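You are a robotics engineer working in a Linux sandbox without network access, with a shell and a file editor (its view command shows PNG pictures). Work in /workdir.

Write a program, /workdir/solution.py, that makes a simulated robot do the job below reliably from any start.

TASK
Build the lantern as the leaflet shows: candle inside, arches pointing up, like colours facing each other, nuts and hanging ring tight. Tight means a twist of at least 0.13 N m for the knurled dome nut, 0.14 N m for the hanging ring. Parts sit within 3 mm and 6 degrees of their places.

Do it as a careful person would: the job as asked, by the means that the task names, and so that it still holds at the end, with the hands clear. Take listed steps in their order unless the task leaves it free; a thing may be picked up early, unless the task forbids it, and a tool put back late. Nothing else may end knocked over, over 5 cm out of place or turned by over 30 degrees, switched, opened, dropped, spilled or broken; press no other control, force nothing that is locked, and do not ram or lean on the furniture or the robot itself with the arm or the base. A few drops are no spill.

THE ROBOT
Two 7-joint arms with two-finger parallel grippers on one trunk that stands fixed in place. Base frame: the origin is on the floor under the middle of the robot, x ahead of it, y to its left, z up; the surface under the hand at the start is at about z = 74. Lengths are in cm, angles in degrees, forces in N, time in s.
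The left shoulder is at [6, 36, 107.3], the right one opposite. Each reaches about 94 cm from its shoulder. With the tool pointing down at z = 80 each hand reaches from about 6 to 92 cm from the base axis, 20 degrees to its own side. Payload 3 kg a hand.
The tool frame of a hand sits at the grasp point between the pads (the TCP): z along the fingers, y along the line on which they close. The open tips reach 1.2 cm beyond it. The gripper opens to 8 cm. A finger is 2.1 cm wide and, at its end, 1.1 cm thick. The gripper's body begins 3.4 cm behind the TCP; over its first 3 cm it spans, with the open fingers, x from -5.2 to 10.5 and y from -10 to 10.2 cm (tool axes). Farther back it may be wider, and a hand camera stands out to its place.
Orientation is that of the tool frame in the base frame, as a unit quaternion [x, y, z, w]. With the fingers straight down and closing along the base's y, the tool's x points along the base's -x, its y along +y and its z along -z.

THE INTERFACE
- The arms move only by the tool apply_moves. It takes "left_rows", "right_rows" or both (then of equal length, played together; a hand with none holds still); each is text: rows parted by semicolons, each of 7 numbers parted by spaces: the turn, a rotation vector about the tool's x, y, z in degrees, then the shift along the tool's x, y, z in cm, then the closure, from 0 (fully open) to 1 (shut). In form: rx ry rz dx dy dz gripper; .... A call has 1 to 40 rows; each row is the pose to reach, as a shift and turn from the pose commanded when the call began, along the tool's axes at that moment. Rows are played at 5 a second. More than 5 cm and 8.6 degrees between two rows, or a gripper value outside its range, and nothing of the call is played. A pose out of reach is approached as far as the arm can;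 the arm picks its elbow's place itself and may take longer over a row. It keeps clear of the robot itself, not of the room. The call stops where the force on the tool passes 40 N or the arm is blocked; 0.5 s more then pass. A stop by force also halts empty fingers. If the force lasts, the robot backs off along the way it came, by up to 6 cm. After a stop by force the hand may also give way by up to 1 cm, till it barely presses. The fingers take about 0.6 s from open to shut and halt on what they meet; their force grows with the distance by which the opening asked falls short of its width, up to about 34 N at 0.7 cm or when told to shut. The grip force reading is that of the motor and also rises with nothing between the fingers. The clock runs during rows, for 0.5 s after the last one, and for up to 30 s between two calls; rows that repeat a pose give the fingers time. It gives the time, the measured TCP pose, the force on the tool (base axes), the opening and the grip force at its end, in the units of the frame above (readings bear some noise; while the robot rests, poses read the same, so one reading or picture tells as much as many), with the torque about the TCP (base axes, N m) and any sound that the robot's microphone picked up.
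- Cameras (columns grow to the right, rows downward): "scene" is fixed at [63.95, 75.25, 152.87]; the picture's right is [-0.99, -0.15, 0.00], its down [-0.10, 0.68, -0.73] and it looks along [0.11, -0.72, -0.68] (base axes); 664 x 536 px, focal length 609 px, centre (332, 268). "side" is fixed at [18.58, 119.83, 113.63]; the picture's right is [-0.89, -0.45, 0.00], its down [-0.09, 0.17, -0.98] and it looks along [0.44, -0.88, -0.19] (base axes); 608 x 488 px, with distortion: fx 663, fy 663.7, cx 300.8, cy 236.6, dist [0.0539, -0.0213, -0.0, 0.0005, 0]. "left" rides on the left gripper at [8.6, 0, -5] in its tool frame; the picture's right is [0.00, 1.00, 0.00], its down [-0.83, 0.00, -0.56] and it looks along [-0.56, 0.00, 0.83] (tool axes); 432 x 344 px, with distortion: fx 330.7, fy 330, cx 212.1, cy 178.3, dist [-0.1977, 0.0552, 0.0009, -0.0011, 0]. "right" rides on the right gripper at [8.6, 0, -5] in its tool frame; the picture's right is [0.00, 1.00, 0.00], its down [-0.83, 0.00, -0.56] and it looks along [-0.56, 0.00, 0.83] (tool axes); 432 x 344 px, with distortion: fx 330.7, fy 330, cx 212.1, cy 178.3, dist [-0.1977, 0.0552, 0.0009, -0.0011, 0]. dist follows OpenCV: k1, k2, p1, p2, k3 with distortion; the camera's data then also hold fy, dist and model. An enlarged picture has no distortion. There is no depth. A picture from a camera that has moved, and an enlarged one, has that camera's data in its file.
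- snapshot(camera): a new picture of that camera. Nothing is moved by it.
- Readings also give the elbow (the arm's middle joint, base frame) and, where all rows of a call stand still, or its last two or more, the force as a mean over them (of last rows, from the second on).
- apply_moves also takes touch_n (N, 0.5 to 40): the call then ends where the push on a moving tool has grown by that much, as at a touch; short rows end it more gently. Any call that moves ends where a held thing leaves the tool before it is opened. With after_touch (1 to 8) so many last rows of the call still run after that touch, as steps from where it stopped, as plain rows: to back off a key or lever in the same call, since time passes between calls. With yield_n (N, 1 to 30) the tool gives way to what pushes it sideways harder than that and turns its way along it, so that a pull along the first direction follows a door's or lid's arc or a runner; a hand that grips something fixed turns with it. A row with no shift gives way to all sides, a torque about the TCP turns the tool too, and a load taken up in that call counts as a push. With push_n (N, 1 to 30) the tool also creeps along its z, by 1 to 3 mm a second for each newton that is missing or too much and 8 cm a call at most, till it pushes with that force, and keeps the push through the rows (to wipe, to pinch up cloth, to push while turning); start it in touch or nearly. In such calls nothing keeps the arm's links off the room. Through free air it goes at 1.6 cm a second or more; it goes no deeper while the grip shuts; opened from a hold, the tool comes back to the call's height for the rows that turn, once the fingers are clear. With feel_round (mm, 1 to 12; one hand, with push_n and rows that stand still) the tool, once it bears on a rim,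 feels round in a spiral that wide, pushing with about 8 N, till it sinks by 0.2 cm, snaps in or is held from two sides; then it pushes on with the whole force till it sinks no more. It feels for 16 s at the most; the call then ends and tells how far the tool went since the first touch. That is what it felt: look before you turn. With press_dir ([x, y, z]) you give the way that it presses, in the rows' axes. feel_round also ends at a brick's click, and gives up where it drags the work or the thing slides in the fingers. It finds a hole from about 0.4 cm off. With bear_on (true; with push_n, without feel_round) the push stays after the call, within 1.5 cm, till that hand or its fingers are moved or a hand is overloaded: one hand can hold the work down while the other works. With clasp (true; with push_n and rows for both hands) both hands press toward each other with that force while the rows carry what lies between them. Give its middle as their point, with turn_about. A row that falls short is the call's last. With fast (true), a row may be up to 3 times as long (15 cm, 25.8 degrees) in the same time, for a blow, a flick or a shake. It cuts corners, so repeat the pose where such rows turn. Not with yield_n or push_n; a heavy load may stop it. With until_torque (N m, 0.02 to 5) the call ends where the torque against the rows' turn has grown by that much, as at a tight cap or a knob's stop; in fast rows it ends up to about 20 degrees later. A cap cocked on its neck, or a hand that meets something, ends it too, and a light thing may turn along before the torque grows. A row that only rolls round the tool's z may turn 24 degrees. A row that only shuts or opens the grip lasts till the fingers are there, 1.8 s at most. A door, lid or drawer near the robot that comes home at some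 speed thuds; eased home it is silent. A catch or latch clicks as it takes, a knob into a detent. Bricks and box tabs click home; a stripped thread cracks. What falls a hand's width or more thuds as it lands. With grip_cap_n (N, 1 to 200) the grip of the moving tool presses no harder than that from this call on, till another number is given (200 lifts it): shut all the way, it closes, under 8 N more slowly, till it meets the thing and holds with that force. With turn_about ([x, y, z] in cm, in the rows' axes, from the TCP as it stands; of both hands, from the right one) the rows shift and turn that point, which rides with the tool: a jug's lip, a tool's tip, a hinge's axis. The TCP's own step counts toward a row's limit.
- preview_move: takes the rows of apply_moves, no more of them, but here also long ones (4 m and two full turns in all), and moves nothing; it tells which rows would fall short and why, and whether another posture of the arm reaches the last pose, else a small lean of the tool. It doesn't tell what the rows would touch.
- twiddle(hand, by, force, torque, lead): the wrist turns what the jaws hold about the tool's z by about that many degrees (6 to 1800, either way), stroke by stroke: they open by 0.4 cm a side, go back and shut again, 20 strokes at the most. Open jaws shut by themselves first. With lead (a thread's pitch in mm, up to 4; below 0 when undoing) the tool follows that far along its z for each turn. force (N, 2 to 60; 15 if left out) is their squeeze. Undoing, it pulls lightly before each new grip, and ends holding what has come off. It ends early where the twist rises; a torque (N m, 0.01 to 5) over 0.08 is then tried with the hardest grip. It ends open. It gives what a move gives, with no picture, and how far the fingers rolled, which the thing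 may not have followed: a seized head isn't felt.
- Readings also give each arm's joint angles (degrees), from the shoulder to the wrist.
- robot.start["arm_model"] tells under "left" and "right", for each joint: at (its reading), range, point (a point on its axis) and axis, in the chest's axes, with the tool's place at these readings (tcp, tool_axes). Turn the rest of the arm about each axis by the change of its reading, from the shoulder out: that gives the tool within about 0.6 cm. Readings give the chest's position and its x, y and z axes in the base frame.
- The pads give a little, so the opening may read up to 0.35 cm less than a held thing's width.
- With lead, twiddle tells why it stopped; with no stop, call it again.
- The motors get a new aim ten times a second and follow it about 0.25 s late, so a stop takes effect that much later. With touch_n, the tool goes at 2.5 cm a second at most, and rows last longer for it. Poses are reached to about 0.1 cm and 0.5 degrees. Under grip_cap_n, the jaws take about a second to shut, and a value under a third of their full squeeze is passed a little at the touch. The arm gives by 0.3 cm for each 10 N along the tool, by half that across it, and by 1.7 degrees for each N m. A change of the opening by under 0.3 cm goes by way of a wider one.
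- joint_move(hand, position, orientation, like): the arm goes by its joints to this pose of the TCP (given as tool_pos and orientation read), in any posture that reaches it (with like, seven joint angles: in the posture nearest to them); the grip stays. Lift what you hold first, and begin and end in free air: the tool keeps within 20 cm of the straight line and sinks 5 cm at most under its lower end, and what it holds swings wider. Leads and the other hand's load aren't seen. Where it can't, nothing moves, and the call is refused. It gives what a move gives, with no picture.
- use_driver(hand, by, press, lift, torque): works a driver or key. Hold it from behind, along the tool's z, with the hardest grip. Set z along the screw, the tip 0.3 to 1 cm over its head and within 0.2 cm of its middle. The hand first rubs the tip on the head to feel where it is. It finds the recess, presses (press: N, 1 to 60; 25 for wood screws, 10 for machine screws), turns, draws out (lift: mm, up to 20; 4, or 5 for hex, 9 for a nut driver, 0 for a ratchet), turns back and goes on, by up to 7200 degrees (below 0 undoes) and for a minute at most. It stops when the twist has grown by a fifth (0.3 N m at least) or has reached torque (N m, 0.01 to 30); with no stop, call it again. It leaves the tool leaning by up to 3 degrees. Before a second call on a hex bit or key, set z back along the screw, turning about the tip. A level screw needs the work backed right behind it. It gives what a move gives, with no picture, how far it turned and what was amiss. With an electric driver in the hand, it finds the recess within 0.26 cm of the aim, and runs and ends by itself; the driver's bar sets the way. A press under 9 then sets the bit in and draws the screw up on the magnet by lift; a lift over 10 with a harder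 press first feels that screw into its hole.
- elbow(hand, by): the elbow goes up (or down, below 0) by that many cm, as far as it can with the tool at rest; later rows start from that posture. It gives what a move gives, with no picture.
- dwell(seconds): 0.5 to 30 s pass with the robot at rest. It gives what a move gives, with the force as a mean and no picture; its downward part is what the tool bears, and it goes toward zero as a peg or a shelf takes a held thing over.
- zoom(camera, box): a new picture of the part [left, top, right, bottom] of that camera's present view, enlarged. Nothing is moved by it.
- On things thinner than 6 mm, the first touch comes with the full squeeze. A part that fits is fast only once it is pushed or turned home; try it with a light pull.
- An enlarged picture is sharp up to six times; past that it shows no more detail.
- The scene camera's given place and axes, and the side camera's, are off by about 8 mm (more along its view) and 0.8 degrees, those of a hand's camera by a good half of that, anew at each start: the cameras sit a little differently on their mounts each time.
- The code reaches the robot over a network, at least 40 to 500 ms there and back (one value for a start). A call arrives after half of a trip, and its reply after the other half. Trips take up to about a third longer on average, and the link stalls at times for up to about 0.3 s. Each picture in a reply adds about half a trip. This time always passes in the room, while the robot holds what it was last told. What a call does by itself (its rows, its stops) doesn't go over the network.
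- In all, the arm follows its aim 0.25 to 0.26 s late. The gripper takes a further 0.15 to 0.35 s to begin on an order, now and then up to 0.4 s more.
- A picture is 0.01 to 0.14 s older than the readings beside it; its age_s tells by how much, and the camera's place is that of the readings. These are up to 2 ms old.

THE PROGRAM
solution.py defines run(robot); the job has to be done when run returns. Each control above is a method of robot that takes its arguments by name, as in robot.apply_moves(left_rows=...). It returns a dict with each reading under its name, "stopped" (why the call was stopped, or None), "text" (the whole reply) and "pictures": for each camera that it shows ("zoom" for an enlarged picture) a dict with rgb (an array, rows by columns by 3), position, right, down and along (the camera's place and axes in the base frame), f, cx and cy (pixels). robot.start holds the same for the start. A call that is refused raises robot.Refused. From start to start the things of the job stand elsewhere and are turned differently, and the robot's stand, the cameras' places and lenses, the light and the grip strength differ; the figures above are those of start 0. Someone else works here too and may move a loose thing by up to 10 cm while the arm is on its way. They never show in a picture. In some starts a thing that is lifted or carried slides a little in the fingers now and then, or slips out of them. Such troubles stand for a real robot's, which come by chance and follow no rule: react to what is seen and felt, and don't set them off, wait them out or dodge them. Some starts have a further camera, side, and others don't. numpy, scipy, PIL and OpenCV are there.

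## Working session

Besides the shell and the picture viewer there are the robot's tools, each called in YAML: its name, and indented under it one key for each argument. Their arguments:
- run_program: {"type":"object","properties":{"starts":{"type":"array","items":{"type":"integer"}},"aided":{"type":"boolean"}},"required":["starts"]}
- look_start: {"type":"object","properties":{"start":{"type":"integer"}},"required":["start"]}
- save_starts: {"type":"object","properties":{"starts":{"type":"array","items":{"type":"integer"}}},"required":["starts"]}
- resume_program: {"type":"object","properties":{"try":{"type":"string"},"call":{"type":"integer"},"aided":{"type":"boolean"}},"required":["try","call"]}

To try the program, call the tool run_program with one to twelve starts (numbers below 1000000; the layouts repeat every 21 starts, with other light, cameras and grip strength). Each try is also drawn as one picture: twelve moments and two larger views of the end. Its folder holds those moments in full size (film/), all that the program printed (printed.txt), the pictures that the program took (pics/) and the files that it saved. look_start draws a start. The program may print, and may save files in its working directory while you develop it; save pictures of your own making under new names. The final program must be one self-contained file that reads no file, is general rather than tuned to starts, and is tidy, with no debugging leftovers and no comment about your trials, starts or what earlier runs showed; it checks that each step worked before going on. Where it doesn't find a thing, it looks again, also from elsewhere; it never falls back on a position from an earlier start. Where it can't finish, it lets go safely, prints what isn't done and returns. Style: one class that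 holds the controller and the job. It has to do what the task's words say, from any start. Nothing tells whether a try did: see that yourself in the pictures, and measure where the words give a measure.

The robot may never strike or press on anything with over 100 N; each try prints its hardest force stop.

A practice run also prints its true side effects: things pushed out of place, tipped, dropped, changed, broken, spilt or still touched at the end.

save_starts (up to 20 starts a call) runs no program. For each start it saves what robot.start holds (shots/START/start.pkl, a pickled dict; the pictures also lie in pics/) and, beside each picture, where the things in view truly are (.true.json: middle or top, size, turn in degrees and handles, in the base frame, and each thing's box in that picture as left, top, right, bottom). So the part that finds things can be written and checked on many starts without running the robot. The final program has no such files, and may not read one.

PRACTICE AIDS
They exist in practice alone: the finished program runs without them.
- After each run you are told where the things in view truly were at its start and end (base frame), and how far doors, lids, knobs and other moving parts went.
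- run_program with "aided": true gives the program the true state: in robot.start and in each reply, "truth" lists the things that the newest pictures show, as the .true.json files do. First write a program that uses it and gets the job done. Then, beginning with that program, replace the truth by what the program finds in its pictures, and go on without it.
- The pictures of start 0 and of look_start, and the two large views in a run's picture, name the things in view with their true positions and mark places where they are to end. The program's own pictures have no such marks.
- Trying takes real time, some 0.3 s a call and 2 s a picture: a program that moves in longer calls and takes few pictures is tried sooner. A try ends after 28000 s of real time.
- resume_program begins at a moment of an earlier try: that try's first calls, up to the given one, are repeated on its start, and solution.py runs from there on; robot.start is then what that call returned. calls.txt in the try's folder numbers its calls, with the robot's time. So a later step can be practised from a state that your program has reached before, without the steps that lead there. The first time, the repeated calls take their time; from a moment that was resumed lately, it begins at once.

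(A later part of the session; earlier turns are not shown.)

```bash
cd /workdir; cat src/f*.py src/g*.py
```

```text
# ---------------------------------------------------------------- the controller and the job

CAMERA, SIGHT = np.array([8.6, 0, -5]), np.array([-0.5615, 0, 0.8275])  # in the tool's axes
CAMERA_AXES = np.c_[[0, 1, 0], np.cross(SIGHT, [0, 1, 0]), SIGHT]
PAD_EDGES = np.vstack([line([0.883, side * y0, z0], [0.883, side * y1, z1], count) @ DOWN
                       for side in (1, -1) for y0, z0, y1, z1, count in (
                           (4.928, 0.9, 4.937, -0.3, 14), (4.3, 1.05, 4.85, 1.05, 5),
                           (4.3, -0.455, 4.79, -0.455, 5))])  # of the open fingers
LEANS = (0, 7, 14, 21, 28, 34, 40, 46)
FITTER = {"pillar": ["right"], "panel": ["left"], "nut": ["right"]}  # else either hand
SEAT = {"cup": PLATE, "candle": PLATE + 0.25, "roof": PLATE + PILLAR, "nut": 12.5, "ring": 16.2}
DEEPEST = 9.2  # the least height of the tool between the rods
SURE = 0.53  # the score at which the search for a lost thing ends
TIGHT = {"nut": 0.13, "ring": 0.14}  # N m


class LanternBuilder:
    """Any step that goes wrong raises RuntimeError; `insist` then finds what is lost and retries."""

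    def __init__(self, robot):
        self.robot = robot
        self.now = dict(robot.start)
        self.aim = {hand: self.measured(hand) for hand in SIDE}
        self.jaw = {hand: 8.0 for hand in SIDE}
        self.mount = {hand: np.zeros(7) for hand in SIDE}
        self.eye = {}  # where each hand's camera is said to be, from the hand
        self.hand = "right"  # the hand at work
        self.held = None  # the thing in it; its pose is relative to the tool
        self.surveyor = None  # the hand that last measured the lantern
        self.leaflet = np.zeros((0, 7))
        self.base = thing_of("base")
        self.holder = {"pillar": thing_of("pillar board", parts=self.full_holder("pillar")),
                       "panel": thing_of("panel rack", parts=self.full_holder("panel"))}
        self.loose = []  # the things that stand or lie about
        self.lost = [self.base, thing_of("roof"), *self.holder.values()]
        self.lost += [thing_of(kind) for kind in ("cup", "candle", *["nut"] * 4, "ring")]

    @staticmethod
    def full_holder(kind):
        if kind == "pillar":
            return [thing_of(kind, make_pose((x, 0), 1.4)) for x in PEGS]
        return [thing_of(kind, make_pose((0, y), 0.8)) for y in SLOTS]

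    def lose(self, thing, how="is not where it was"):
        if thing is self.held:
            thing.pose, self.held = self.foot(), None
        if thing in self.loose:
            self.loose.remove(thing)
        self.lost.append(thing)
        raise RuntimeError("the %s %s" % (thing.kind, how))

    # ------------------------------------------------------------ moving

    def measured(self, hand=None):
        hand = hand or self.hand
        matrix = np.eye(4)
        matrix[:3, 3] = self.now[hand + "_tool_pos"]
        matrix[:3, :3] = Rotation.from_quat(self.now[hand + "_orientation"]).as_matrix() @ DOWN
        roll = SIDE[hand] * self.now[hand + "_joint angles"][6]
        return pose_of(matrix, azimuth(hand, matrix[:3, 3]) + roll)

    def foot(self):
        return compose(self.measured(), self.held.pose)

    def gripping(self):
        return self.now[self.hand + "_width"] > 0.1

    def play(self, steps, **options):
        """Plays (pose, opening) steps. Tells whether the hand got through them unstopped."""
        hand, start = self.hand, self.aim[self.hand]
        axes = attitude(start) @ DOWN
        rows = [[*Rotation.from_matrix(axes.T @ attitude(pose) @ DOWN).as_rotvec(degrees=True),
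                 *(axes.T @ (pose[:3] - start[:3])), 1 - jaw / 8] for pose, jaw in steps]
        text = "; ".join(" ".join("%.4f" % value for value in row) for row in rows)
        self.now.update(self.robot.apply_moves(**{hand + "_rows": text}, **options))
        through = not self.now["stopped"] and "out of reach" not in self.now["text"]
        self.jaw[hand] = steps[-1][1]
        self.aim[hand] = steps[-1][0].copy() if through and "push_n" not in options else self.measured()
        if self.held and (not self.gripping() or "left the tool" in self.now["text"]):
            self.lose(self.held, "slipped out of the fingers")
        return through

    def move(self, *poses, jaw=None, step=4.5, rest=0, **options):
        jaw = self.jaw[self.hand] if jaw is None else jaw
        path = [self.aim[self.hand]]
        for end in poses:
            start = path[-1]
            turn = norm(end[3:] - start[3:]) * (1 + max(norm(start[4:]), norm(end[4:])) / 200)
            count = max(1, norm(end[:3] - start[:3]) / step, turn / 8.3)
            path += list(np.linspace(start, end, int(np.ceil(count)) + 1)[1:])
        steps = [(pose, jaw) for pose in path[1:] + path[-1:] * rest]
        size = 40 if np.ptp([pose[3] for pose in path]) < 170 else 20
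        return all(self.play(steps[k:k + size], **options) for k in range(0, len(steps), size))

    def lower(self, z, step=0.5, touch=4):
        """Goes straight down to a height. Tells whether it got there without touching."""
        return self.move(at_height(self.aim[self.hand], z), step=step, touch_n=touch)

    def downward(self):
        """The way down, in the tool's axes."""
        return list((attitude(self.aim[self.hand]) @ DOWN).T @ [0, 0, -1])

    def set_jaw(self, jaw, squeeze=200):
        self.play([(self.aim[self.hand], jaw)] * 2, grip_cap_n=squeeze)

    def safe_height(self, *poses):
        """A height of the tool at which hand and load pass over everything."""
        hang = 0
        for pose in poses:
            balls = arm_balls(self.hand, pose, 0)
            hang = max(hang, pose[2] - (balls[:, 2] - balls[:, 3]).min())
            if self.held:
                load = to_room(hull(self.held.kind), compose(pose, self.held.pose))
                hang = max(hang, pose[2] - load[:, 2].min() + 0.3)
        tops = [blocks_of(thing)[:, 6].max() for thing in (self.base, *self.loose)]
        return max(TABLE + ROD_TIP, *tops) + hang + 1.3

    def rise(self):
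        start = self.aim[self.hand]
        if start[2] < self.safe_height(start) - 0.1:
            if not self.move(at_height(start, self.safe_height(start)), step=3):
                raise RuntimeError("the hand was stopped on its way up")

    def travel(self, pose, jaw=None, roughly=False):
        """Goes up, across, and down to a pose in free air; if roughly, as near as the arm gets."""
        start = self.aim[self.hand]
        height = self.safe_height(*np.linspace(start, pose, 4))
        path = [at_height(end, height) for end in (start, pose) if end[2] < height - 0.1]
        through = self.move(*path, pose, jaw=jaw, step=3 if self.held else 4.5, rest=3)
        if not through and (self.now["stopped"] or not roughly):
            raise RuntimeError("the hand was stopped on its way")

    def use(self, hand):
        """Makes a hand the one at work, once the other is out of its way."""
        if hand != self.hand:
            self.park()
            self.hand = hand

    def park(self):
        """Takes the hand aside, and unwinds the arm there if its shoulder has wound itself up."""
        hand = self.hand
        self.travel(make_pose((50, 42 * SIDE[hand]), 108), None if self.held else 8, roughly=True)
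        if self.wound_up():
            self.now.update(self.robot.joint_move(
                hand=hand, position=self.now[hand + "_tool_pos"], orientation=self.now[hand + "_orientation"],
                like=self.robot.start[hand + "_joint angles"]))
            self.aim[hand] = self.measured()

    def wound_up(self):
        return abs(self.now[self.hand + "_joint angles"][0]) > 100

    def settle(self, pose):
        """Takes out what the arm misses a pose by, as seen at the foot of what it holds."""
        foot = self.held.pose if self.held else np.zeros(6)
        for turn in range(5):
            actual = self.measured()
            miss = (compose(pose, foot) - compose(actual, foot))[:3]
            askew = norm(pose[3:] - actual[3:]) > 0.5 and turn < 2
            if norm(miss[:2]) < 0.03 and abs(miss[2]) < 0.08 and not askew:
                break
            self.aim[self.hand] = actual if askew else pose - np.r_[miss, 0, 0, 0]
            self.move(pose, rest=1)
        self.aim[self.hand] = pose.copy()

    # ------------------------------------------------------------ looking

    def things(self, apart_from=None):
        return [thing for thing in (self.base, *self.holder.values(), *self.loose)
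                if thing is not apart_from]

    def blocks(self, apart_from=None):
        """All that stands in the room, but for one thing or one part of a thing."""
        rows = np.vstack([self.leaflet] + [blocks_of(thing) for thing in self.things(apart_from)])
        if apart_from is None or apart_from in self.things() + self.lost:
            return rows
        return rows[norm(rows[:, :2] - apart_from.pose[:2], axis=1) > 1]

    def picture(self, point, size):
        """A view from where the hand stands, enlarged to `size` cm round a point."""
        for _ in range(3):
            before = self.measured()
            x, y, z = to_own(point[:3], before) @ DOWN - CAMERA
            depth = SIGHT[0] * x + SIGHT[2] * z
            ray = np.array([y, SIGHT[0] * z - SIGHT[2] * x]) / depth
            half = np.clip(165 * size / depth, 36, 216) * np.array([1, 344 / 432])
            middle = [214, 175] + 330 * ray * (1 - 0.17 * min(1, ray @ ray))
            middle = np.clip(middle, half, [432, 344] - half)
            box = [int(round(value)) for value in (*(middle - half), *(middle + half))]
            self.now.update(self.robot.zoom(camera=self.hand, box=box))
            if norm(self.measured()[:3] - before[:3]) < 0.06:
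                break
        shot = self.now["pictures"]["zoom"]
        axes = np.array([shot["right"], shot["down"], shot["along"]], float).T
        return SimpleNamespace(
            rgb=np.asarray(shot["rgb"], np.float32), eye=np.array(shot["position"], float),
            axes=Rotation.from_matrix(axes).as_matrix(), up=np.array([0, 0, 1]), f=shot["f"],
            centre=np.array([shot["cx"], shot["cy"]]), mount=self.mount[self.hand],
            tool=self.measured(), fields={}, whole=False, others=[])

    def in_hand(self, view, origin=np.zeros(6)):
        """A view in the axes of a pose that rides with the hand."""
        return SimpleNamespace(**dict(vars(view), eye=to_own(self.eye[self.hand], origin), whole=True,
                                      axes=attitude(origin).T @ DOWN @ CAMERA_AXES, up=np.zeros(3)))

    def look(self, point, size, yaw, distance=0, thing=None):
        """A view of a point from above all things, with the hand's yaw as near to `yaw` as can be.
        If it is meant for a thing, it is one in which that is hidden as little as can be."""
        hand, blocks = self.hand, self.blocks(thing)
        middle, options = easy_yaw(hand, point), []
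        for turn, out in sorted(product(range(-180, 180, 15), range(0, 50, 6)),
                                key=lambda option: abs(option[0]) + 0.7 * option[1]):
            pose = make_pose(point, TABLE + 20, middle + wrap(yaw + turn - middle),
                             out * along(azimuth(hand, point)))
            ray, offset = (attitude(pose) @ DOWN @ way for way in (SIGHT, CAMERA))
            if ray[2] > -0.65:
                continue
            length = max(distance, (self.safe_height(pose) + offset[2] - point[2]) / -ray[2])
            pose[:3] = point[:3] - length * ray - offset
            if reachable(hand, pose) and clearance(hand, pose, 8, self.leaflet) > 1.5:
                sight = point[:3] - np.arange(2, length, 0.5)[:, None] * ray
                options.append(((distances(sight, blocks) < 1.2).sum() if thing else 0, pose))
                if options[-1][0] == 0:
                    break
        if not options:
            raise RuntimeError("there is no place to look from")
        self.travel(min(options, key=lambda option: option[0])[1], None if self.held else 8, roughly=True)
        view = self.picture(point, size)
        view.whole, view.others = bool(thing), self.things(thing) if thing else []
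        return view

    def overview(self, x, y):
        """A view of the table from straight above."""
        pose = make_pose((0, 0), 0, -180 * SIDE[self.hand], (34, 0))
        pose[:3] = [x, y * SIDE[self.hand], TABLE + 50] - attitude(pose) @ DOWN @ CAMERA
        self.travel(pose, jaw=8)
        return self.picture(np.array([x, y * SIDE[self.hand], TABLE]), 999)

    def calibrate(self, overview):
        """Finds out how the hand's camera sits, from views of the base and of its own fingers.
        If these do not agree, the mount stays unknown."""
        hand, views = self.hand, [overview]
        self.leaflet = leaflet_blocks(views)
        found = find(views, self.base, 3, self.leaflet)
        if not found:
            return
        poses = [max((search(views, self.base, pose, 0.6, 4) for pose in found),
                     key=lambda result: result[1] - abs(result[0][1]) / 100)[0]]
        for turn, aside, distance in ((-160, 5, 26), (-80, -5, 31), (0, 5, 31), (80, -5, 26)):
            yaw = azimuth(hand, poses[0]) + SIDE[hand] * turn
            point = np.append(poses[0][:2] + aside * along(yaw + 90), TABLE + 5)
            views.append(self.look(point, 999, yaw, distance))
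            poses.append(search(views[-1:], self.base, poses[0], 2.4, 6)[0])
        corners = np.array([[*rod, z] for rod in RODS for z in (PLATE, 6)])

        def misfit(values):
            pose = make_pose(values, TABLE, values[2])
            return np.concatenate([5 * values[3:]] + [
                (project(view, to_room(corners, pose), np.append(values[3:], 0))
                 - project(view, to_room(corners, own))).ravel() for view, own in zip(views, poses)])

        values = least_squares(misfit, np.r_[poses[0][[0, 1, 3]], np.zeros(6)]).x
        self.eye[hand] = np.mean([to_own(view.eye, view.tool) for view in views], 0)
        results = []
        for shift in sorted(product((0, 0.3, -0.3), (0, 0.3, -0.3), (0, 0.5, -0.5, 1, -1)),
                            key=lambda shift: norm(np.multiply(shift, (2, 2, 1))))[:21]:
            self.mount[hand][:6] = values[3:] + np.r_[shift, np.degrees([shift[1], -shift[0], 0]) / 30]
            results.append(fit(views, self.base, make_pose(values, TABLE, values[2]), [1, 1, 0, 5, 0, 0],
                               0.35, [(self.in_hand(view), PAD_EDGES) for view in views])[1:])
            if results[-1][0] > 0.88:
                break
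        seen, mount = max(results, key=lambda result: result[0])
        self.mount[hand][:] = mount * (seen > 0.73)

    def found(self, thing, pose):
        if thing.parts:
            pose[3] = thing.pose[3] + wrap(pose[3] - thing.pose[3], KINDS[thing.kind].period)
        thing.pose = pose
        self.lost.remove(thing)
        if thing.seat is not None and on_seat(thing, pose, compose(self.base.pose, thing.seat)):
            thing.pose = thing.seat
            self.base.parts.append(thing)
        elif thing not in self.things():
            self.loose.append(thing)

    def survey(self, views):
        """Finds the things as they stand at first."""
        self.leaflet = leaflet_blocks(views)
        for kind in dict.fromkeys(thing.kind for thing in self.lost):
            wanted = [thing for thing in self.lost if thing.kind == kind]
            for thing, pose in zip(wanted, find(views, wanted[0], len(wanted), self.blocks())):
                self.found(thing, pose)

    def possible(self, thing, pose):
        """Whether a thing at a pose would be neither sunk into another nor one with its like."""
        others = self.things(thing)
        plates = np.vstack([blocks_of(other)[:1] for other in others if other not in self.loose])
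        plates -= [0, 0, 0, 0.4, 0.4, 0, 0.6]
        alike = [middle_of(part, compose(whole.pose, part.pose)) for whole in others
                 for part in whole.parts if part.kind == thing.kind]
        alike += [middle_of(other, other.pose) for other in others if other.kind == thing.kind]
        return (distances(to_room(hull(thing.kind), pose), plates).min() > 0
                and all(norm((middle_of(thing, pose) - other) * [1, 1, 0.4]) > 1.2 for other in alike))

    def recognise(self, views, thing, point):
        """How a lost thing stands, lies or leans near a point, and the score of that pose."""
        blocks, small = self.blocks(thing), max(extent(thing), height_of(thing) / 2) < 3
        plates = blocks[blocks[:, 3:5].min(1) > 3]
        homes = [thing.home, None if thing.seat is None else compose(self.base.pose, thing.seat)]
        results = [weigh(views, thing, home, 0.3) for home in homes if home is not None]
        for propped in (False, True)[:1 + (thing.kind in ("pillar", "panel", "candle", "ring"))]:
            step, radius = (1.0, 11) if propped and not small else (0.25 if small else 0.5, 20)
            span = np.arange(-radius, radius + step, step)
            places = grid(point[0] + span, point[1] + span, TABLE)
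            places = places[(places[:, 0] > 53) & occupied(views, places, (0.3, 1, 2.5, 4, 5.5))]
            places = places[gaps(places, self.leaflet).min(1, initial=0) > -1]
            if propped:
                groups = [np.vstack([places, places + [0, 0, 1.3]])]
            else:
                places[:, 2] = np.where(gaps(places, plates) > 0, TABLE, plates[:, 6]).max(1)
                places = places[distances(places + [0, 0, 0.6], blocks) > 0.5]
                groups = [places[places[:, 2] == TABLE], places[places[:, 2] > TABLE]]
            for group in filter(len, groups):
                results += [weigh(views, thing, pose, 2 * step) for pose in likely_poses(
                    views, thing, group, postures(thing, propped), step, 40 if propped else 8)]
            pose, score = max((result for result in results if self.possible(thing, result[0])),
                              key=lambda result: result[1], default=(None, 0))
            if score > SURE:
                break
        return pose, score

    def hunt(self, thing):
        """Looks for a lost thing: round the place where it last was, then farther off."""
        results = []
        for shift in ((0, 0), (0, 22), (0, -22), (16, 0), (-12, 0)):
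            point = np.append(np.clip(middle_of(thing, thing.pose)[:2] + shift, (61, -45), (84, 45)), TABLE + 2)
            if not self.held and point[1] * SIDE[self.hand] < -5:
                self.use(OTHER[self.hand])
            views = [self.look(point, 999, easy_yaw(self.hand, point) + turn, 36) for turn in (110, 0, -110)]
            for view in views:
                view.whole, view.others = True, self.things(thing)
            results.append(self.recognise(views, thing, point))
            if results[-1][1] > SURE:
                break
        pose, score = max(results, key=lambda result: result[1])
        if score < 0.44:
            raise RuntimeError("the %s is not to be found" % thing.kind)
        self.found(thing, pose)

    def locate(self, thing, yaw):
        """Measures from close by how a thing stands or lies."""
        pose, height = thing.pose, height_of(thing)
        point, floor = middle_of(thing, pose), floor_under(to_room(hull(thing.kind), pose))
        size = 7 + (max(2 * extent(thing), height) if fallen(pose) or height > 6 else 2 * extent(thing))
        yaws = yaw + np.copysign(80, easy_yaw(self.hand, point) - yaw), yaw
        views = [self.look(point, size, yaw, thing=thing) for yaw in yaws]
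        results = [refine(views, thing, pose, 0.5)] if fallen(pose) or thing.kind in FLAT else []
        if thing.kind not in FLAT:
            turn = 90 if thing.kind == "ring" else 10 * bool(KINDS[thing.kind].period)
            results.append(search(views, thing, make_pose(point, floor, pose[3]), 1.5, turn))
        if thing.kind != "roof":
            span, tipped = np.arange(-2, 2.1, 0.25), np.array(list(filter(fallen, postures(thing))))
            results += [refine(views, thing, guess, 0.3) for guess in likely_poses(
                views, thing, grid(point[0] + span, point[1] + span, floor), tipped, 0.25, 4)]
        pose, seen = max(results, key=lambda result: result[1] - 0.04 * fallen(result[0]))
        if seen < 0.5:
            self.lose(thing)
        thing.pose = pose if fallen(pose) or pose[2] > TABLE + 0.5 else at_height(pose, TABLE)

    def check_holder(self, kind):
        """Looks at a rack and at the parts that are left in it. Gives them as they stand."""
        holder, point = self.holder[kind], self.holder[kind].pose[:3] + [0, 0, 7]
        yaws = [90, 0]
        if kind == "panel":
            middle = easy_yaw(self.hand, point)
            yaws = [middle + wrap(holder.pose[3] + 90 - middle, 180)]
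        views = [self.look(point, 30, yaw, 32) for yaw in yaws]
        pose, seen = search(views, holder, holder.pose, 2.4, 8)
        if seen < 0.4:
            self.lose(holder)
        holder.pose, things, tints = at_height(pose, TABLE), [], []
        for part in holder.parts:
            expected = compose(holder.pose, part.pose)
            pose, seen = search(views, part, expected, 0.5, 3)
            things.append(thing_of(kind, at_height(pose, expected[2]), red=part.red))
            if seen < 0.55:
                things[-1].pose = things[-1].home = expected
                self.lost.append(things[-1])
            pane = to_room(grid(np.linspace(-1, 1, 7), [0], 7.0), things[-1].pose)
            red, green, _ = sample(views[0].rgb, project(views[0], pane)[None])[0].mean(0)
            tints.append(np.log(red / green))
        for part, thing, tint in zip(list(holder.parts), things, tints):
            if kind == "panel" and part.red is None:
                part.red = thing.red = tint > np.median(tints)
            if thing in self.lost:
                holder.parts.remove(part)
        if self.lost:
            raise RuntimeError("a %s is not in its rack" % kind)
        return things

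    def measure_lantern(self):
        """Measures the lantern's place from two sides, and that of its pillars. Gives the views."""
        base, middle = self.base, easy_yaw(self.hand, self.base.pose)
        yaw = np.clip(self.aim[self.hand][3], middle - 120, middle + 120)
        point = base.pose[:3] + [0, 0, 7 + 5 * bool(self.fitted("roof"))]
        views = [self.look(point, 27, turned, 27) for turned in (yaw, yaw + np.copysign(90, middle - yaw))]
        pose, seen = search(views, base, base.pose, 2.4, 44 if self.fitted("ring") else 15)
        if seen < 0.5:
            self.lose(base)
        base.pose, self.surveyor = at_height(pose, TABLE), self.hand
        for pillar in [] if self.fitted("roof") else self.fitted("pillar"):
            self.shows(views, pillar)
        return views

    def shows(self, views, part):
        """Measures a part of the lantern anew. Tells whether it is there, within its play."""
        expected = compose(self.base.pose, part.pose)
        turn = 90 if part.kind == "ring" else 8 * bool(KINDS[part.kind].period)
        pose, seen = search(views, part, expected, 0.3, turn)
        if seen < 0.5 or not on_seat(part, pose, expected):
            return False
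        if part.kind != "panel":
            part.pose = relative(self.base.pose, at_height(pose, expected[2]))
        return True

    def inspect_held(self, doubt=1):
        """Measures how the held thing sits in the fingers: it may have slid down or swung."""
        thing = self.held
        origin = thing.pose * [1, 1, 1, 0, 1, 1]
        view = self.in_hand(self.picture(middle_of(thing, self.foot()), 1.5 * extent(thing) + height_of(thing) + 2), origin)
        swing = {"nut": 0, "cup": 0}.get(thing.kind, 0.5) * doubt
        spread = [0.07 * doubt, 0.02, 0.5, 2 * (thing.kind == "roof"), swing, swing / 4]
        pose, seen, _ = max((fit([view], thing, make_pose((0, 0), -slid, thing.pose[3]), spread, 0.15 + 0.05 * doubt)
                             for slid in (0, 0.4, 0.8)), key=lambda result: result[1] + 0.05 * result[0][2])
        if seen > 0.45:
            thing.pose = compose(origin, pose)
```

```bash
cd /workdir; cat src/h*.py
```

```text
    # ------------------------------------------------------------ picking up and putting down

    def placing(self, hand, thing, offset, jaw, target, blocks=None):
        """The best of the like-looking poses of a target for a thing held at `offset`, or None.
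        Less room is asked once it is held, since a grip is never quite as planned."""
        kind, blocks = thing.kind, self.blocks() if blocks is None else blocks
        slack = 0.3 * bool(self.held)
        in_lantern = norm(target[:2] - self.base.pose[:2]) < 7
        turns = np.arange(0, 360, KINDS[kind].period or 15)
        if lying(target):
            turns = [0]
        elif fallen(target):  # both fingers at the same height
            turns = heading(target[4:]) - heading(attitude(offset)[1]) - target[3] + np.array([90, 270])
        elif in_lantern and not KINDS[kind].period:
            turns = offset[3] + np.arange(0, 360, 180 if kind == "nut" else 90)
        options = []
        for turn in turns if abs(norm(offset[4:]) - norm(target[4:])) < 54 else []:
            pose = target + [0, 0, 0, turn, 0, 0]
            tool = tool_for(hand, pose, offset)
            if norm(tool[4:]) < 54 and lowest_tip(tool, 0) > TABLE - 0.1 - slack and usable(hand, tool):
                room = 2 if in_lantern and kind not in FLAT else clearance(hand, tool, jaw, blocks)
                if room > (0.4 if fallen(target) else 0.7) - slack:
                    options.append((grasp_of(hand, tool, pose, jaw, room, 0).cost, pose))
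        return min(options, key=lambda option: option[0])[1] if options else None

    def plan(self, thing, targets, hands, leans):
        """A grasp with which a thing gets to one of the targets, and that target; or None.
        A fallen thing other than a nut is set upright by way of the other hand."""
        blocks, kind, righting = self.blocks(thing), thing.kind, fallen(thing.pose) and not lying(targets[0])
        if not fallen(thing.pose):
            options = grasps(kind, thing.pose, hands, blocks, leans)[:12]
        else:
            options = fallen_grasps(thing, hands, blocks)
            options += [] if righting or kind in FLAT else rough_holds(thing, hands, blocks)
        for grasp in options:
            grasp.passed = righting and kind != "nut" and rights(kind, grasp)
            for target in targets:
                if grasp.passed or self.placing(grasp.hand, thing, grasp.offset, grasp.jaw, target, blocks) is not None:
                    return grasp, target
        return None

    def pick(self, thing, targets, hands, leans):
        """Looks at a thing from close by, grips it, and lifts it clear of all others. Gives the
        target that it can be brought to, or None if it is better left for now."""
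        plan = self.plan(thing, targets, hands, leans)
        if plan and thing in self.loose:
            self.use(plan[0].hand)
            self.locate(thing, plan[0].tool[3])
            plan = self.plan(thing, targets, [self.hand], leans)
        if not plan:
            return None
        grasp, target = plan
        if not self.grip(thing, grasp):
            self.rise()
            if thing in self.loose:
                self.lose(thing, "was not gripped")
            raise RuntimeError("the %s was not gripped" % thing.kind)
        offset = grasp.offset.copy()
        if not fallen(thing.pose):
            offset = relative(self.measured(), thing.pose)
            offset[[1, 5]] = 0  # the fingers centre it and set it square
            if thing.kind in ("pillar", "panel", "ring"):
                offset[3] -= wrap(offset[3], 90)
        for holder in self.holder.values():
            holder.parts = [part for part in holder.parts
                            if norm(compose(holder.pose, part.pose)[:3] - thing.pose[:3]) > 1.5]
        if thing in self.loose:
            self.loose.remove(thing)
        self.held, thing.home, thing.pose, thing.jaw = thing, thing.pose, offset, grasp.jaw
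        self.rise()
        if grasp.passed:
            self.hand_over()
        return target

    def grip(self, thing, grasp):
        """Comes down on a thing and shuts the fingers. Tells whether they hold it."""
        tool = grasp.tool
        near = backed(tool, APPROACH) if fallen(thing.pose) else at_height(tool, tool[2] + 3)
        self.travel(at_height(near, max(near[2], self.safe_height(near))), jaw=grasp.jaw)
        if self.aim[self.hand][2] > near[2] + 0.5 and not self.lower(near[2], step=2):
            return False
        self.settle(at_height(near, self.aim[self.hand][2]))
        low = lowest_tip(tool, grasp.jaw) < TABLE + 0.15
        end = at_height(tool, tool[2] + 0.5 * low)
        if not self.move(end, step=0.5, touch_n=4):
            return False
        self.settle(end)
        if low:
            self.lower(tool[2] - 0.4, 0.05, 2)
            self.move(at_height(tool, self.measured()[2] + 0.05))
            grasp.offset = relative(self.measured(), compose(tool, grasp.offset))
        self.set_jaw(0, KINDS[thing.kind].squeeze)
        width = self.now[self.hand + "_width"]
        least = 0.1 if thing.kind == "ring" or fallen(thing.pose) else max(0.1, grasp.jaw - 2.7)
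        if least < width < grasp.jaw - 0.4:
            return True
        self.set_jaw(grasp.jaw)
        return False

    def hand_over(self):
        """Passes the held thing to the other hand, which takes it by its top."""
        giver, taker, thing = self.hand, OTHER[self.hand], self.held
        poses = meeting(giver, thing.kind, thing.pose, thing.jaw)
        if not poses:
            raise RuntimeError("the %s cannot be passed on" % thing.kind)
        self.travel(poses[0])
        self.inspect_held(4)
        taken = tool_for(taker, self.foot(), poses[1])
        self.hand, self.held = taker, None
        try:
            self.travel(backed(taken, 6), jaw=opening(thing.kind) + 1)
            if self.move(taken, step=0.5, touch_n=4):
                self.set_jaw(0, KINDS[thing.kind].squeeze)
            if not (self.jaw[taker] == 0 and self.gripping()):
                self.set_jaw(opening(thing.kind) + 1)
                self.move(backed(taken, 12))
                self.park()
                raise RuntimeError("the other hand missed the %s" % thing.kind)
        except RuntimeError:
            self.hand, self.held = giver, thing
            raise
        self.hand = giver
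        self.set_jaw(thing.jaw)
        self.move(backed(self.aim[giver], 12), step=2)
        self.park()
        self.hand, self.held, thing.pose, thing.jaw = taker, thing, poses[1], opening(thing.kind)
        self.inspect_held(4)

    def hover(self, target, above, exact=True):
        """Brings the held thing over a target. Gives the tool's pose for it to be at the target."""
        thing = self.held
        pose = self.placing(self.hand, thing, thing.pose, thing.jaw, target)
        if pose is None:
            raise RuntimeError("the %s cannot be brought to its place" % thing.kind)
        tool = tool_for(self.hand, pose, thing.pose)
        self.travel(at_height(tool, max(self.safe_height(tool), tool[2] + above)))
        if exact:
            self.inspect_held()
            tool = tool_for(self.hand, pose, thing.pose)
            self.move(at_height(tool, self.aim[self.hand][2]))
        if self.aim[self.hand][2] > tool[2] + above + 0.1 and not self.lower(tool[2] + above, 1.5):
            raise RuntimeError("the %s met something on its way down" % thing.kind)
        if exact:
            self.settle(at_height(tool, tool[2] + above))
        return tool

    def let_go(self):
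        """Opens and leaves upwards. Gives the thing, with its pose in the room."""
        thing, pose, self.held = self.held, self.foot(), None
        thing.pose = pose
        self.set_jaw(thing.jaw)
        self.rise()
        return thing

    def set_aside(self, spots=()):
        """Puts the held thing down at the first of the spots that it gets to, else where it can."""
        thing = self.held
        pose = thing.home if lying(thing.pose) and lying(thing.home) else make_pose(self.foot(), TABLE)
        others = self.resting_places(thing_of(thing.kind, pose), self.base.pose)
        for spot in chain(spots, chain.from_iterable(others)):
            if self.placing(self.hand, thing, thing.pose, thing.jaw, spot) is not None:
                self.lower(self.hover(spot, 1.2, False)[2] - 0.8, 0.1, 2.5)
                self.loose.append(thing)
                self.let_go()
                if not lying(spot):
                    thing.pose = make_pose(thing.pose, TABLE, thing.pose[3])
                return
        raise RuntimeError("there is no room to put the %s down" % thing.kind)

    # ------------------------------------------------------------ making room

    def blocks_later(self, thing, base, built):
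        """What will stand round a thing once the base is at a pose, bare or built upon."""
        first = [kind for kind in ("cup", "candle") if kind != thing.kind and thing.kind != "cup"]
        others = [other for other in self.loose if other is not thing and other.kind not in first]
        lantern = [post(base, 8.2, 14.5), post(base, 1.5, STUD_TIP)] if built else [
            blocks_of(thing_of("base"), base) + [0, 0, 0, 0, 0, 0.6, 0]]
        return np.vstack([self.leaflet] + lantern
                         + [blocks_of(other) for other in [*self.holder.values(), *others]])

    def handy(self, thing, pose, base, spare):
        """Whether a thing at a pose can be gripped from straight above when it is needed."""
        blocks = self.blocks_later(thing, base, thing.kind not in ("cup", "candle"))
        blocks[:, 5] += spare / 8
        return not fallen(pose) and any(
            all(grasps(thing.kind, pose + np.r_[out * along(azimuth(hand, pose)), 0, 0, 0, 0],
                       [hand], blocks, [0]) for out in (spare, 0))
            for hand in self.fitters(thing.kind, base))

    def spots(self, thing, base, keep_free):
        """Free places on the table, the nearest first; for a held thing those in its hand's reach."""
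        places = grid(np.arange(61, 80, 2.0), np.arange(-44, 45, 2.0), TABLE)
        blocks = np.vstack([self.blocks(thing), keep_free, post(base, 11, 0)])
        places = places[gaps(places, blocks).min(1) > extent(thing) + 3]
        if self.held:
            places = places[norm(places - shoulder(self.hand), axis=1) < 88 + norm(self.held.pose[4:]) / 3]
        return [make_pose(place, TABLE, heading(place[:2] - base[:2]) + turn)
                for place in sorted(places, key=lambda place: norm(place[:2] - thing.pose[:2]))
                for turn in ((0, 30, -30, 60, -60, 90) if thing.kind == "ring" else (0,))]

    def open_ground(self, thing, turns):
        """Poses like that of a fallen thing, but turned and in the open; the best first."""
        middle, blocks = middle_of(thing, thing.pose), self.blocks(thing)
        own = relative(make_pose(middle, to_room(hull(thing.kind), thing.pose)[:, 2].min()), thing.pose)
        places = grid(np.arange(60, 81, 2.0), np.arange(-50, 51, 2.0), TABLE)
        room = gaps(places, blocks).min(1)
        cost = norm(places - middle, axis=1) / 3 - np.minimum(room, 12) + np.maximum(places[:, 0] - 68, 0) / 2
        for place, turn in product(places[cost.argsort()][room[cost.argsort()] > 4], turns):
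            yield compose(make_pose(place, TABLE, turn), own)

    def grips_at(self, thing, pose):
        """The ways to grip a fallen thing once it lies at about that pose."""
        return fallen_grasps(thing_of(thing.kind, pose), SIDE, self.blocks(thing) + [0, 0, 0, 0, 0, 0.7, 0])

    def resting_places(self, thing, base, keep_free=np.zeros((0, 7))):
        """Lists of poses in which to put a thing down, the best list first: upright; for a nut
        on its rim, from where it rights itself; for a fallen thing lying so that it can be righted."""
        free, errors = self.spots(thing, base, keep_free), (8, -8) if thing.kind == "ring" else (0,)
        spots = list(islice((spot for spot in free if all(
            self.handy(thing, spot + [0, 0, 0, error, 0, 0], base, 3) for error in errors)), 60))
        yield spots
        if thing.kind == "nut":
            yield [np.r_[spot[:3], 0, 0, 0] + resting(thing, 20, turn)
                   for spot in spots[::3] for turn in range(0, 360, 30)]
        if lying(thing.pose):
            poses = self.open_ground(thing, np.array([0, 50, -50, 120, -120]) - heading(thing.pose[4:]))
            poses = (pose for pose in islice(poses, 0, 240, 3)
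                     if any(rights(thing.kind, grasp) for grasp in self.grips_at(thing, pose)))
            for _ in range(4):
                yield list(islice(poses, 4))
        elif self.held:
            hands = self.fitters(thing.kind, base)
            yield sorted(free, key=lambda spot: max(norm(spot[:3] - shoulder(hand)) for hand in hands))

    def relocate(self, thing, base, keep_free=np.zeros((0, 7))):
        """Moves a loose thing to where it is handy, or else a step towards that."""
        grippable = thing.kind not in FLAT or not fallen(thing.pose) or self.movable(thing)
        for targets in self.resting_places(thing, base, keep_free) if grippable else []:
            if targets and self.plan(thing, targets, SIDE, LEANS):
                spot = self.pick(thing, targets, SIDE, LEANS)
                if spot is not None:
                    self.set_aside([spot] + targets)
                return
        if not (self.slide(thing) if thing.kind in FLAT and fallen(thing.pose) else self.shift_lantern(thing)):
            raise RuntimeError("the %s cannot be brought within easy reach" % thing.kind)

    def slides(self, thing):
        """Free ways to slide a flat thing into the open: the hold on it, and where it gets to."""
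        blocks, holds = self.blocks(thing), rough_holds(thing, SIDE, self.blocks(thing))
        body = to_room(hull(thing.kind), thing.pose)[::5]
        least = min(0.4, gaps(body, blocks).min() - 0.1)
        for goal in self.open_ground(thing, [0]) if holds else []:
            way = (goal - thing.pose) * [1, 1, 0, 0, 0, 0]
            shifts = np.linspace(0, way, int(norm(way) / 1.5) + 2)[1:]
            if norm(way) > 1.5 and all(gaps(body + shift[:3], blocks).min() > least for shift in shifts):
                for hold in holds[::max(1, len(holds) // 60)]:
                    if usable(hold.hand, hold.tool + way) and all(
                            clearance(hold.hand, hold.tool + shift, 0, blocks) > 0.4 for shift in shifts):
                        yield hold, way, goal
                        break

    def slide(self, thing):
        """Presses on a flat thing that cannot be gripped, and slides it to where it can."""
        best = None
        for hold, way, goal in islice(self.slides(thing), 40):
            options = self.grips_at(thing, goal)
            worth = bool(options) + any(rights(thing.kind, grasp) for grasp in options)
            if best is None or worth > best[0]:
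                best = worth, hold, way, goal
            if worth == 2:
                break
        if best is None:
            return False
        _, hold, way, goal = best
        self.use(hold.hand)
        self.travel(at_height(hold.tool, self.safe_height(hold.tool)), jaw=0)
        if self.lower(hold.tool[2] + 1.2, 2) and not self.lower(hold.tool[2] - 0.8, 0.1, 2):
            self.move(self.aim[self.hand] + way, step=0.6, push_n=4, press_dir=self.downward())
            thing.pose = goal
        self.rise()
        self.locate(thing, hold.tool[3])
        return True

    def movable(self, thing, base=None):
        """Whether there is any grip on a thing, now or with the base at another pose."""
        blocks = self.blocks(thing) if base is None else self.blocks_later(thing, base, self.fitted("roof"))
        if fallen(thing.pose):
            return bool(fallen_grasps(thing, SIDE, blocks)
                        or thing.kind not in FLAT and rough_holds(thing, SIDE, blocks))
        return any(grasps(thing.kind, thing.pose, SIDE, blocks, [lean]) for lean in LEANS)

    @staticmethod
    def within_reach(base, spare=1.0, hands=SIDE):
        """Whether the right hand gets above all rods, and the hands above the middle."""
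        rods = [compose(base, make_pose(rod, 0))[:2] for rod in RODS]
        return (max(norm(rod - shoulder("right")[:2]) for rod in rods) < 78.4 - spare and base[0] > 62.4 + spare
                and all(norm(base[:2] - shoulder(hand)[:2]) < 74.4 - spare for hand in hands))

    def fitters(self, kind, base):
        """The hands that can bring a kind of thing to its seat."""
        return FITTER.get(kind, SIDE if self.within_reach(base, -1) else ["right"])

    def drags(self):
        """Ways to pull the base by one rod: the rod, its way, and the base's poses on that way.
        The base swings in behind the rod like a trailer."""
        for rod, slant in product(RODS, range(-45, 46, 15)):
            start = compose(self.base.pose, make_pose(rod, 0))
            way = along(self.base.pose[3] + heading(rod) + slant)
            poses, behind = [self.base.pose], slant
            for length in range(1, 22):
                behind -= 0.4 * np.degrees(np.sin(np.radians(behind)) / norm(rod))
                yaw = self.base.pose[3] + slant - behind
                end = start[:2] + length * way
                poses = poses + [make_pose(end - norm(rod) * along(yaw + heading(rod)), TABLE, yaw)]
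                if length % 2 and poses[-1][0] > 62 and norm(end - shoulder("right")[:2]) < 78:
                    yield rod, length * way, poses

    def choose_drag(self, suits):
        """The drag to a pose that suits for which the least has to be moved, and what that is."""
        fixed = np.vstack([self.leaflet] + [blocks_of(holder) for holder in self.holder.values()])
        free = np.array([self.movable(thing) for thing in self.loose], bool)
        options = []
        for rod, way, poses in self.drags():
            swept = np.vstack([blocks_of(thing_of("base"), pose)[:1] for pose in poses[2:] or poses])
            first = np.array([gaps(thing.pose[None], swept).min() < extent(thing) + 1.3
                              for thing in self.loose], bool)
            near = sum(norm(thing.pose[:2] - poses[-1][:2]) < 14 for thing in self.loose)
            if gaps(poses[-1][None], fixed).min() > 10.5 and all(free | ~first):
                options.append((len(poses) + 8 * sum(first) + 4 * near, rod, way, poses[-1], swept, first))
        best = None
        suiting = (option for option in sorted(options, key=lambda option: option[0]) if suits(option[3]))
        for _, (cost, rod, way, final, swept, first) in zip(range(25), suiting):
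            first = first | [not self.movable(thing, final) for thing in self.loose]
            stuck = sum(first & ~free)
            if best is None or stuck < best[0]:
                best = stuck, rod, way, final, swept, [
                    thing for thing, early in zip(self.loose, first & free) if early]
            if not stuck:
                break
        if best is None:
            raise RuntimeError("there is no room to move the base")
        return best[1:]

    def haul(self, handle, way, lift, final):
        """Takes the lantern a way across the table by a rod or by its roof, barely lifted."""
        self.use("right")
        before = self.base.pose
        self.measure_lantern()
        if norm(self.base.pose[:2] - before[:2]) > 1:
            raise RuntimeError("the base has been moved")
        handle = thing_of(handle.kind, compose(self.base.pose, handle.pose))
        options = grasps(handle.kind, handle.pose, ["right"], self.blocks(handle), LEANS[:4])
        if not (options and self.grip(handle, options[0])):
            raise RuntimeError("the base was not gripped")
        lifted = options[0].tool + [0, 0, lift, 0, 0, 0]
        self.move(lifted, step=0.2)
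        self.move(lifted + np.r_[way, 0, 0, 0, 0], step=0.4, touch_n=15)
        self.move(at_height(self.aim[self.hand], lifted[2] - lift), step=0.2)
        self.set_jaw(opening(handle.kind))
        self.base.pose = final
        self.rise()
        self.measure_lantern()

    def pull_base(self, suits):
        rod, way, final, swept, early = self.choose_drag(suits)
        for thing in early:
            before = thing.pose
            self.relocate(thing, final, swept)
            if norm(thing.pose[:2] - before[:2]) < 1:
                raise RuntimeError("the %s is still in the way" % thing.kind)
        self.haul(thing_of("rod", make_pose(rod, 0)), way, 0.2, final)

    def shift_lantern(self, thing):
        """Once nuts hold its roof, takes the lantern out of the way to a thing that has fallen
        near it. Tells whether there was a place for it."""
        if len(self.fitted("nut")) < 2 or self.movable(thing):
            return False
        pose, blocks = self.base.pose, self.blocks(self.base)
        edge = to_room(oblong(5.76, 5.76, 0, 24, 0)[:, 0], pose)
        least = np.minimum(gaps(edge, blocks).min(0) - 0.05, 1.2)

        def cost(way):
            return norm(way) / 10 + sum(max(0, 17 - norm((other.pose[:3] - pose[:3] - way)[:2])) for other in self.loose)

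        ways = (way for way in sorted(grid(np.arange(-12, 13, 2.0), np.arange(-27, 28, 3.0), 0), key=cost)
                if self.within_reach(pose + np.r_[way, 0, 0, 0], 0.5, ["right"])
                and all((gaps(edge + shift, blocks) > least).all() for shift in np.linspace(0, way, 40)))
        for way in islice(ways, 40):
            final = pose + np.r_[way, 0, 0, 0]
            if self.movable(thing, final):
                self.haul(self.fitted("roof")[0], way[:2], 0.5, final)
                return True
        return False

    def place_base(self):
        """Pulls the base to where both hands reach it from straight above."""
        for _ in range(3):
            if not self.within_reach(self.base.pose, 0):
                self.pull_base(self.within_reach)
        if not self.within_reach(self.base.pose, 0):
            raise RuntimeError("the base stays out of reach")

    def make_handy(self):
        """Moves nuts and ring that would be hard to get at once the lantern stands."""
        moved = []
        while True:
            if self.held:
                self.set_aside()
            self.place_base()
            home = self.base.pose
            awkward = [thing for thing in self.loose if thing.kind in ("nut", "ring")
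                       and moved.count(thing) < 3 and not self.handy(thing, thing.pose, home, 0.8)]
            if not awkward:
                return
            thing = max(awkward, key=lambda thing: (self.movable(thing), thing.kind == "ring"))
            if not self.movable(thing):
                self.pull_base(lambda pose: self.movable(thing, pose + [0.5, 0.8, 0, 0, 0, 0])
                               and self.movable(thing, pose + [0.5, -0.8, 0, 0, 0, 0]))
            self.relocate(thing, home)
            moved.append(thing)
```

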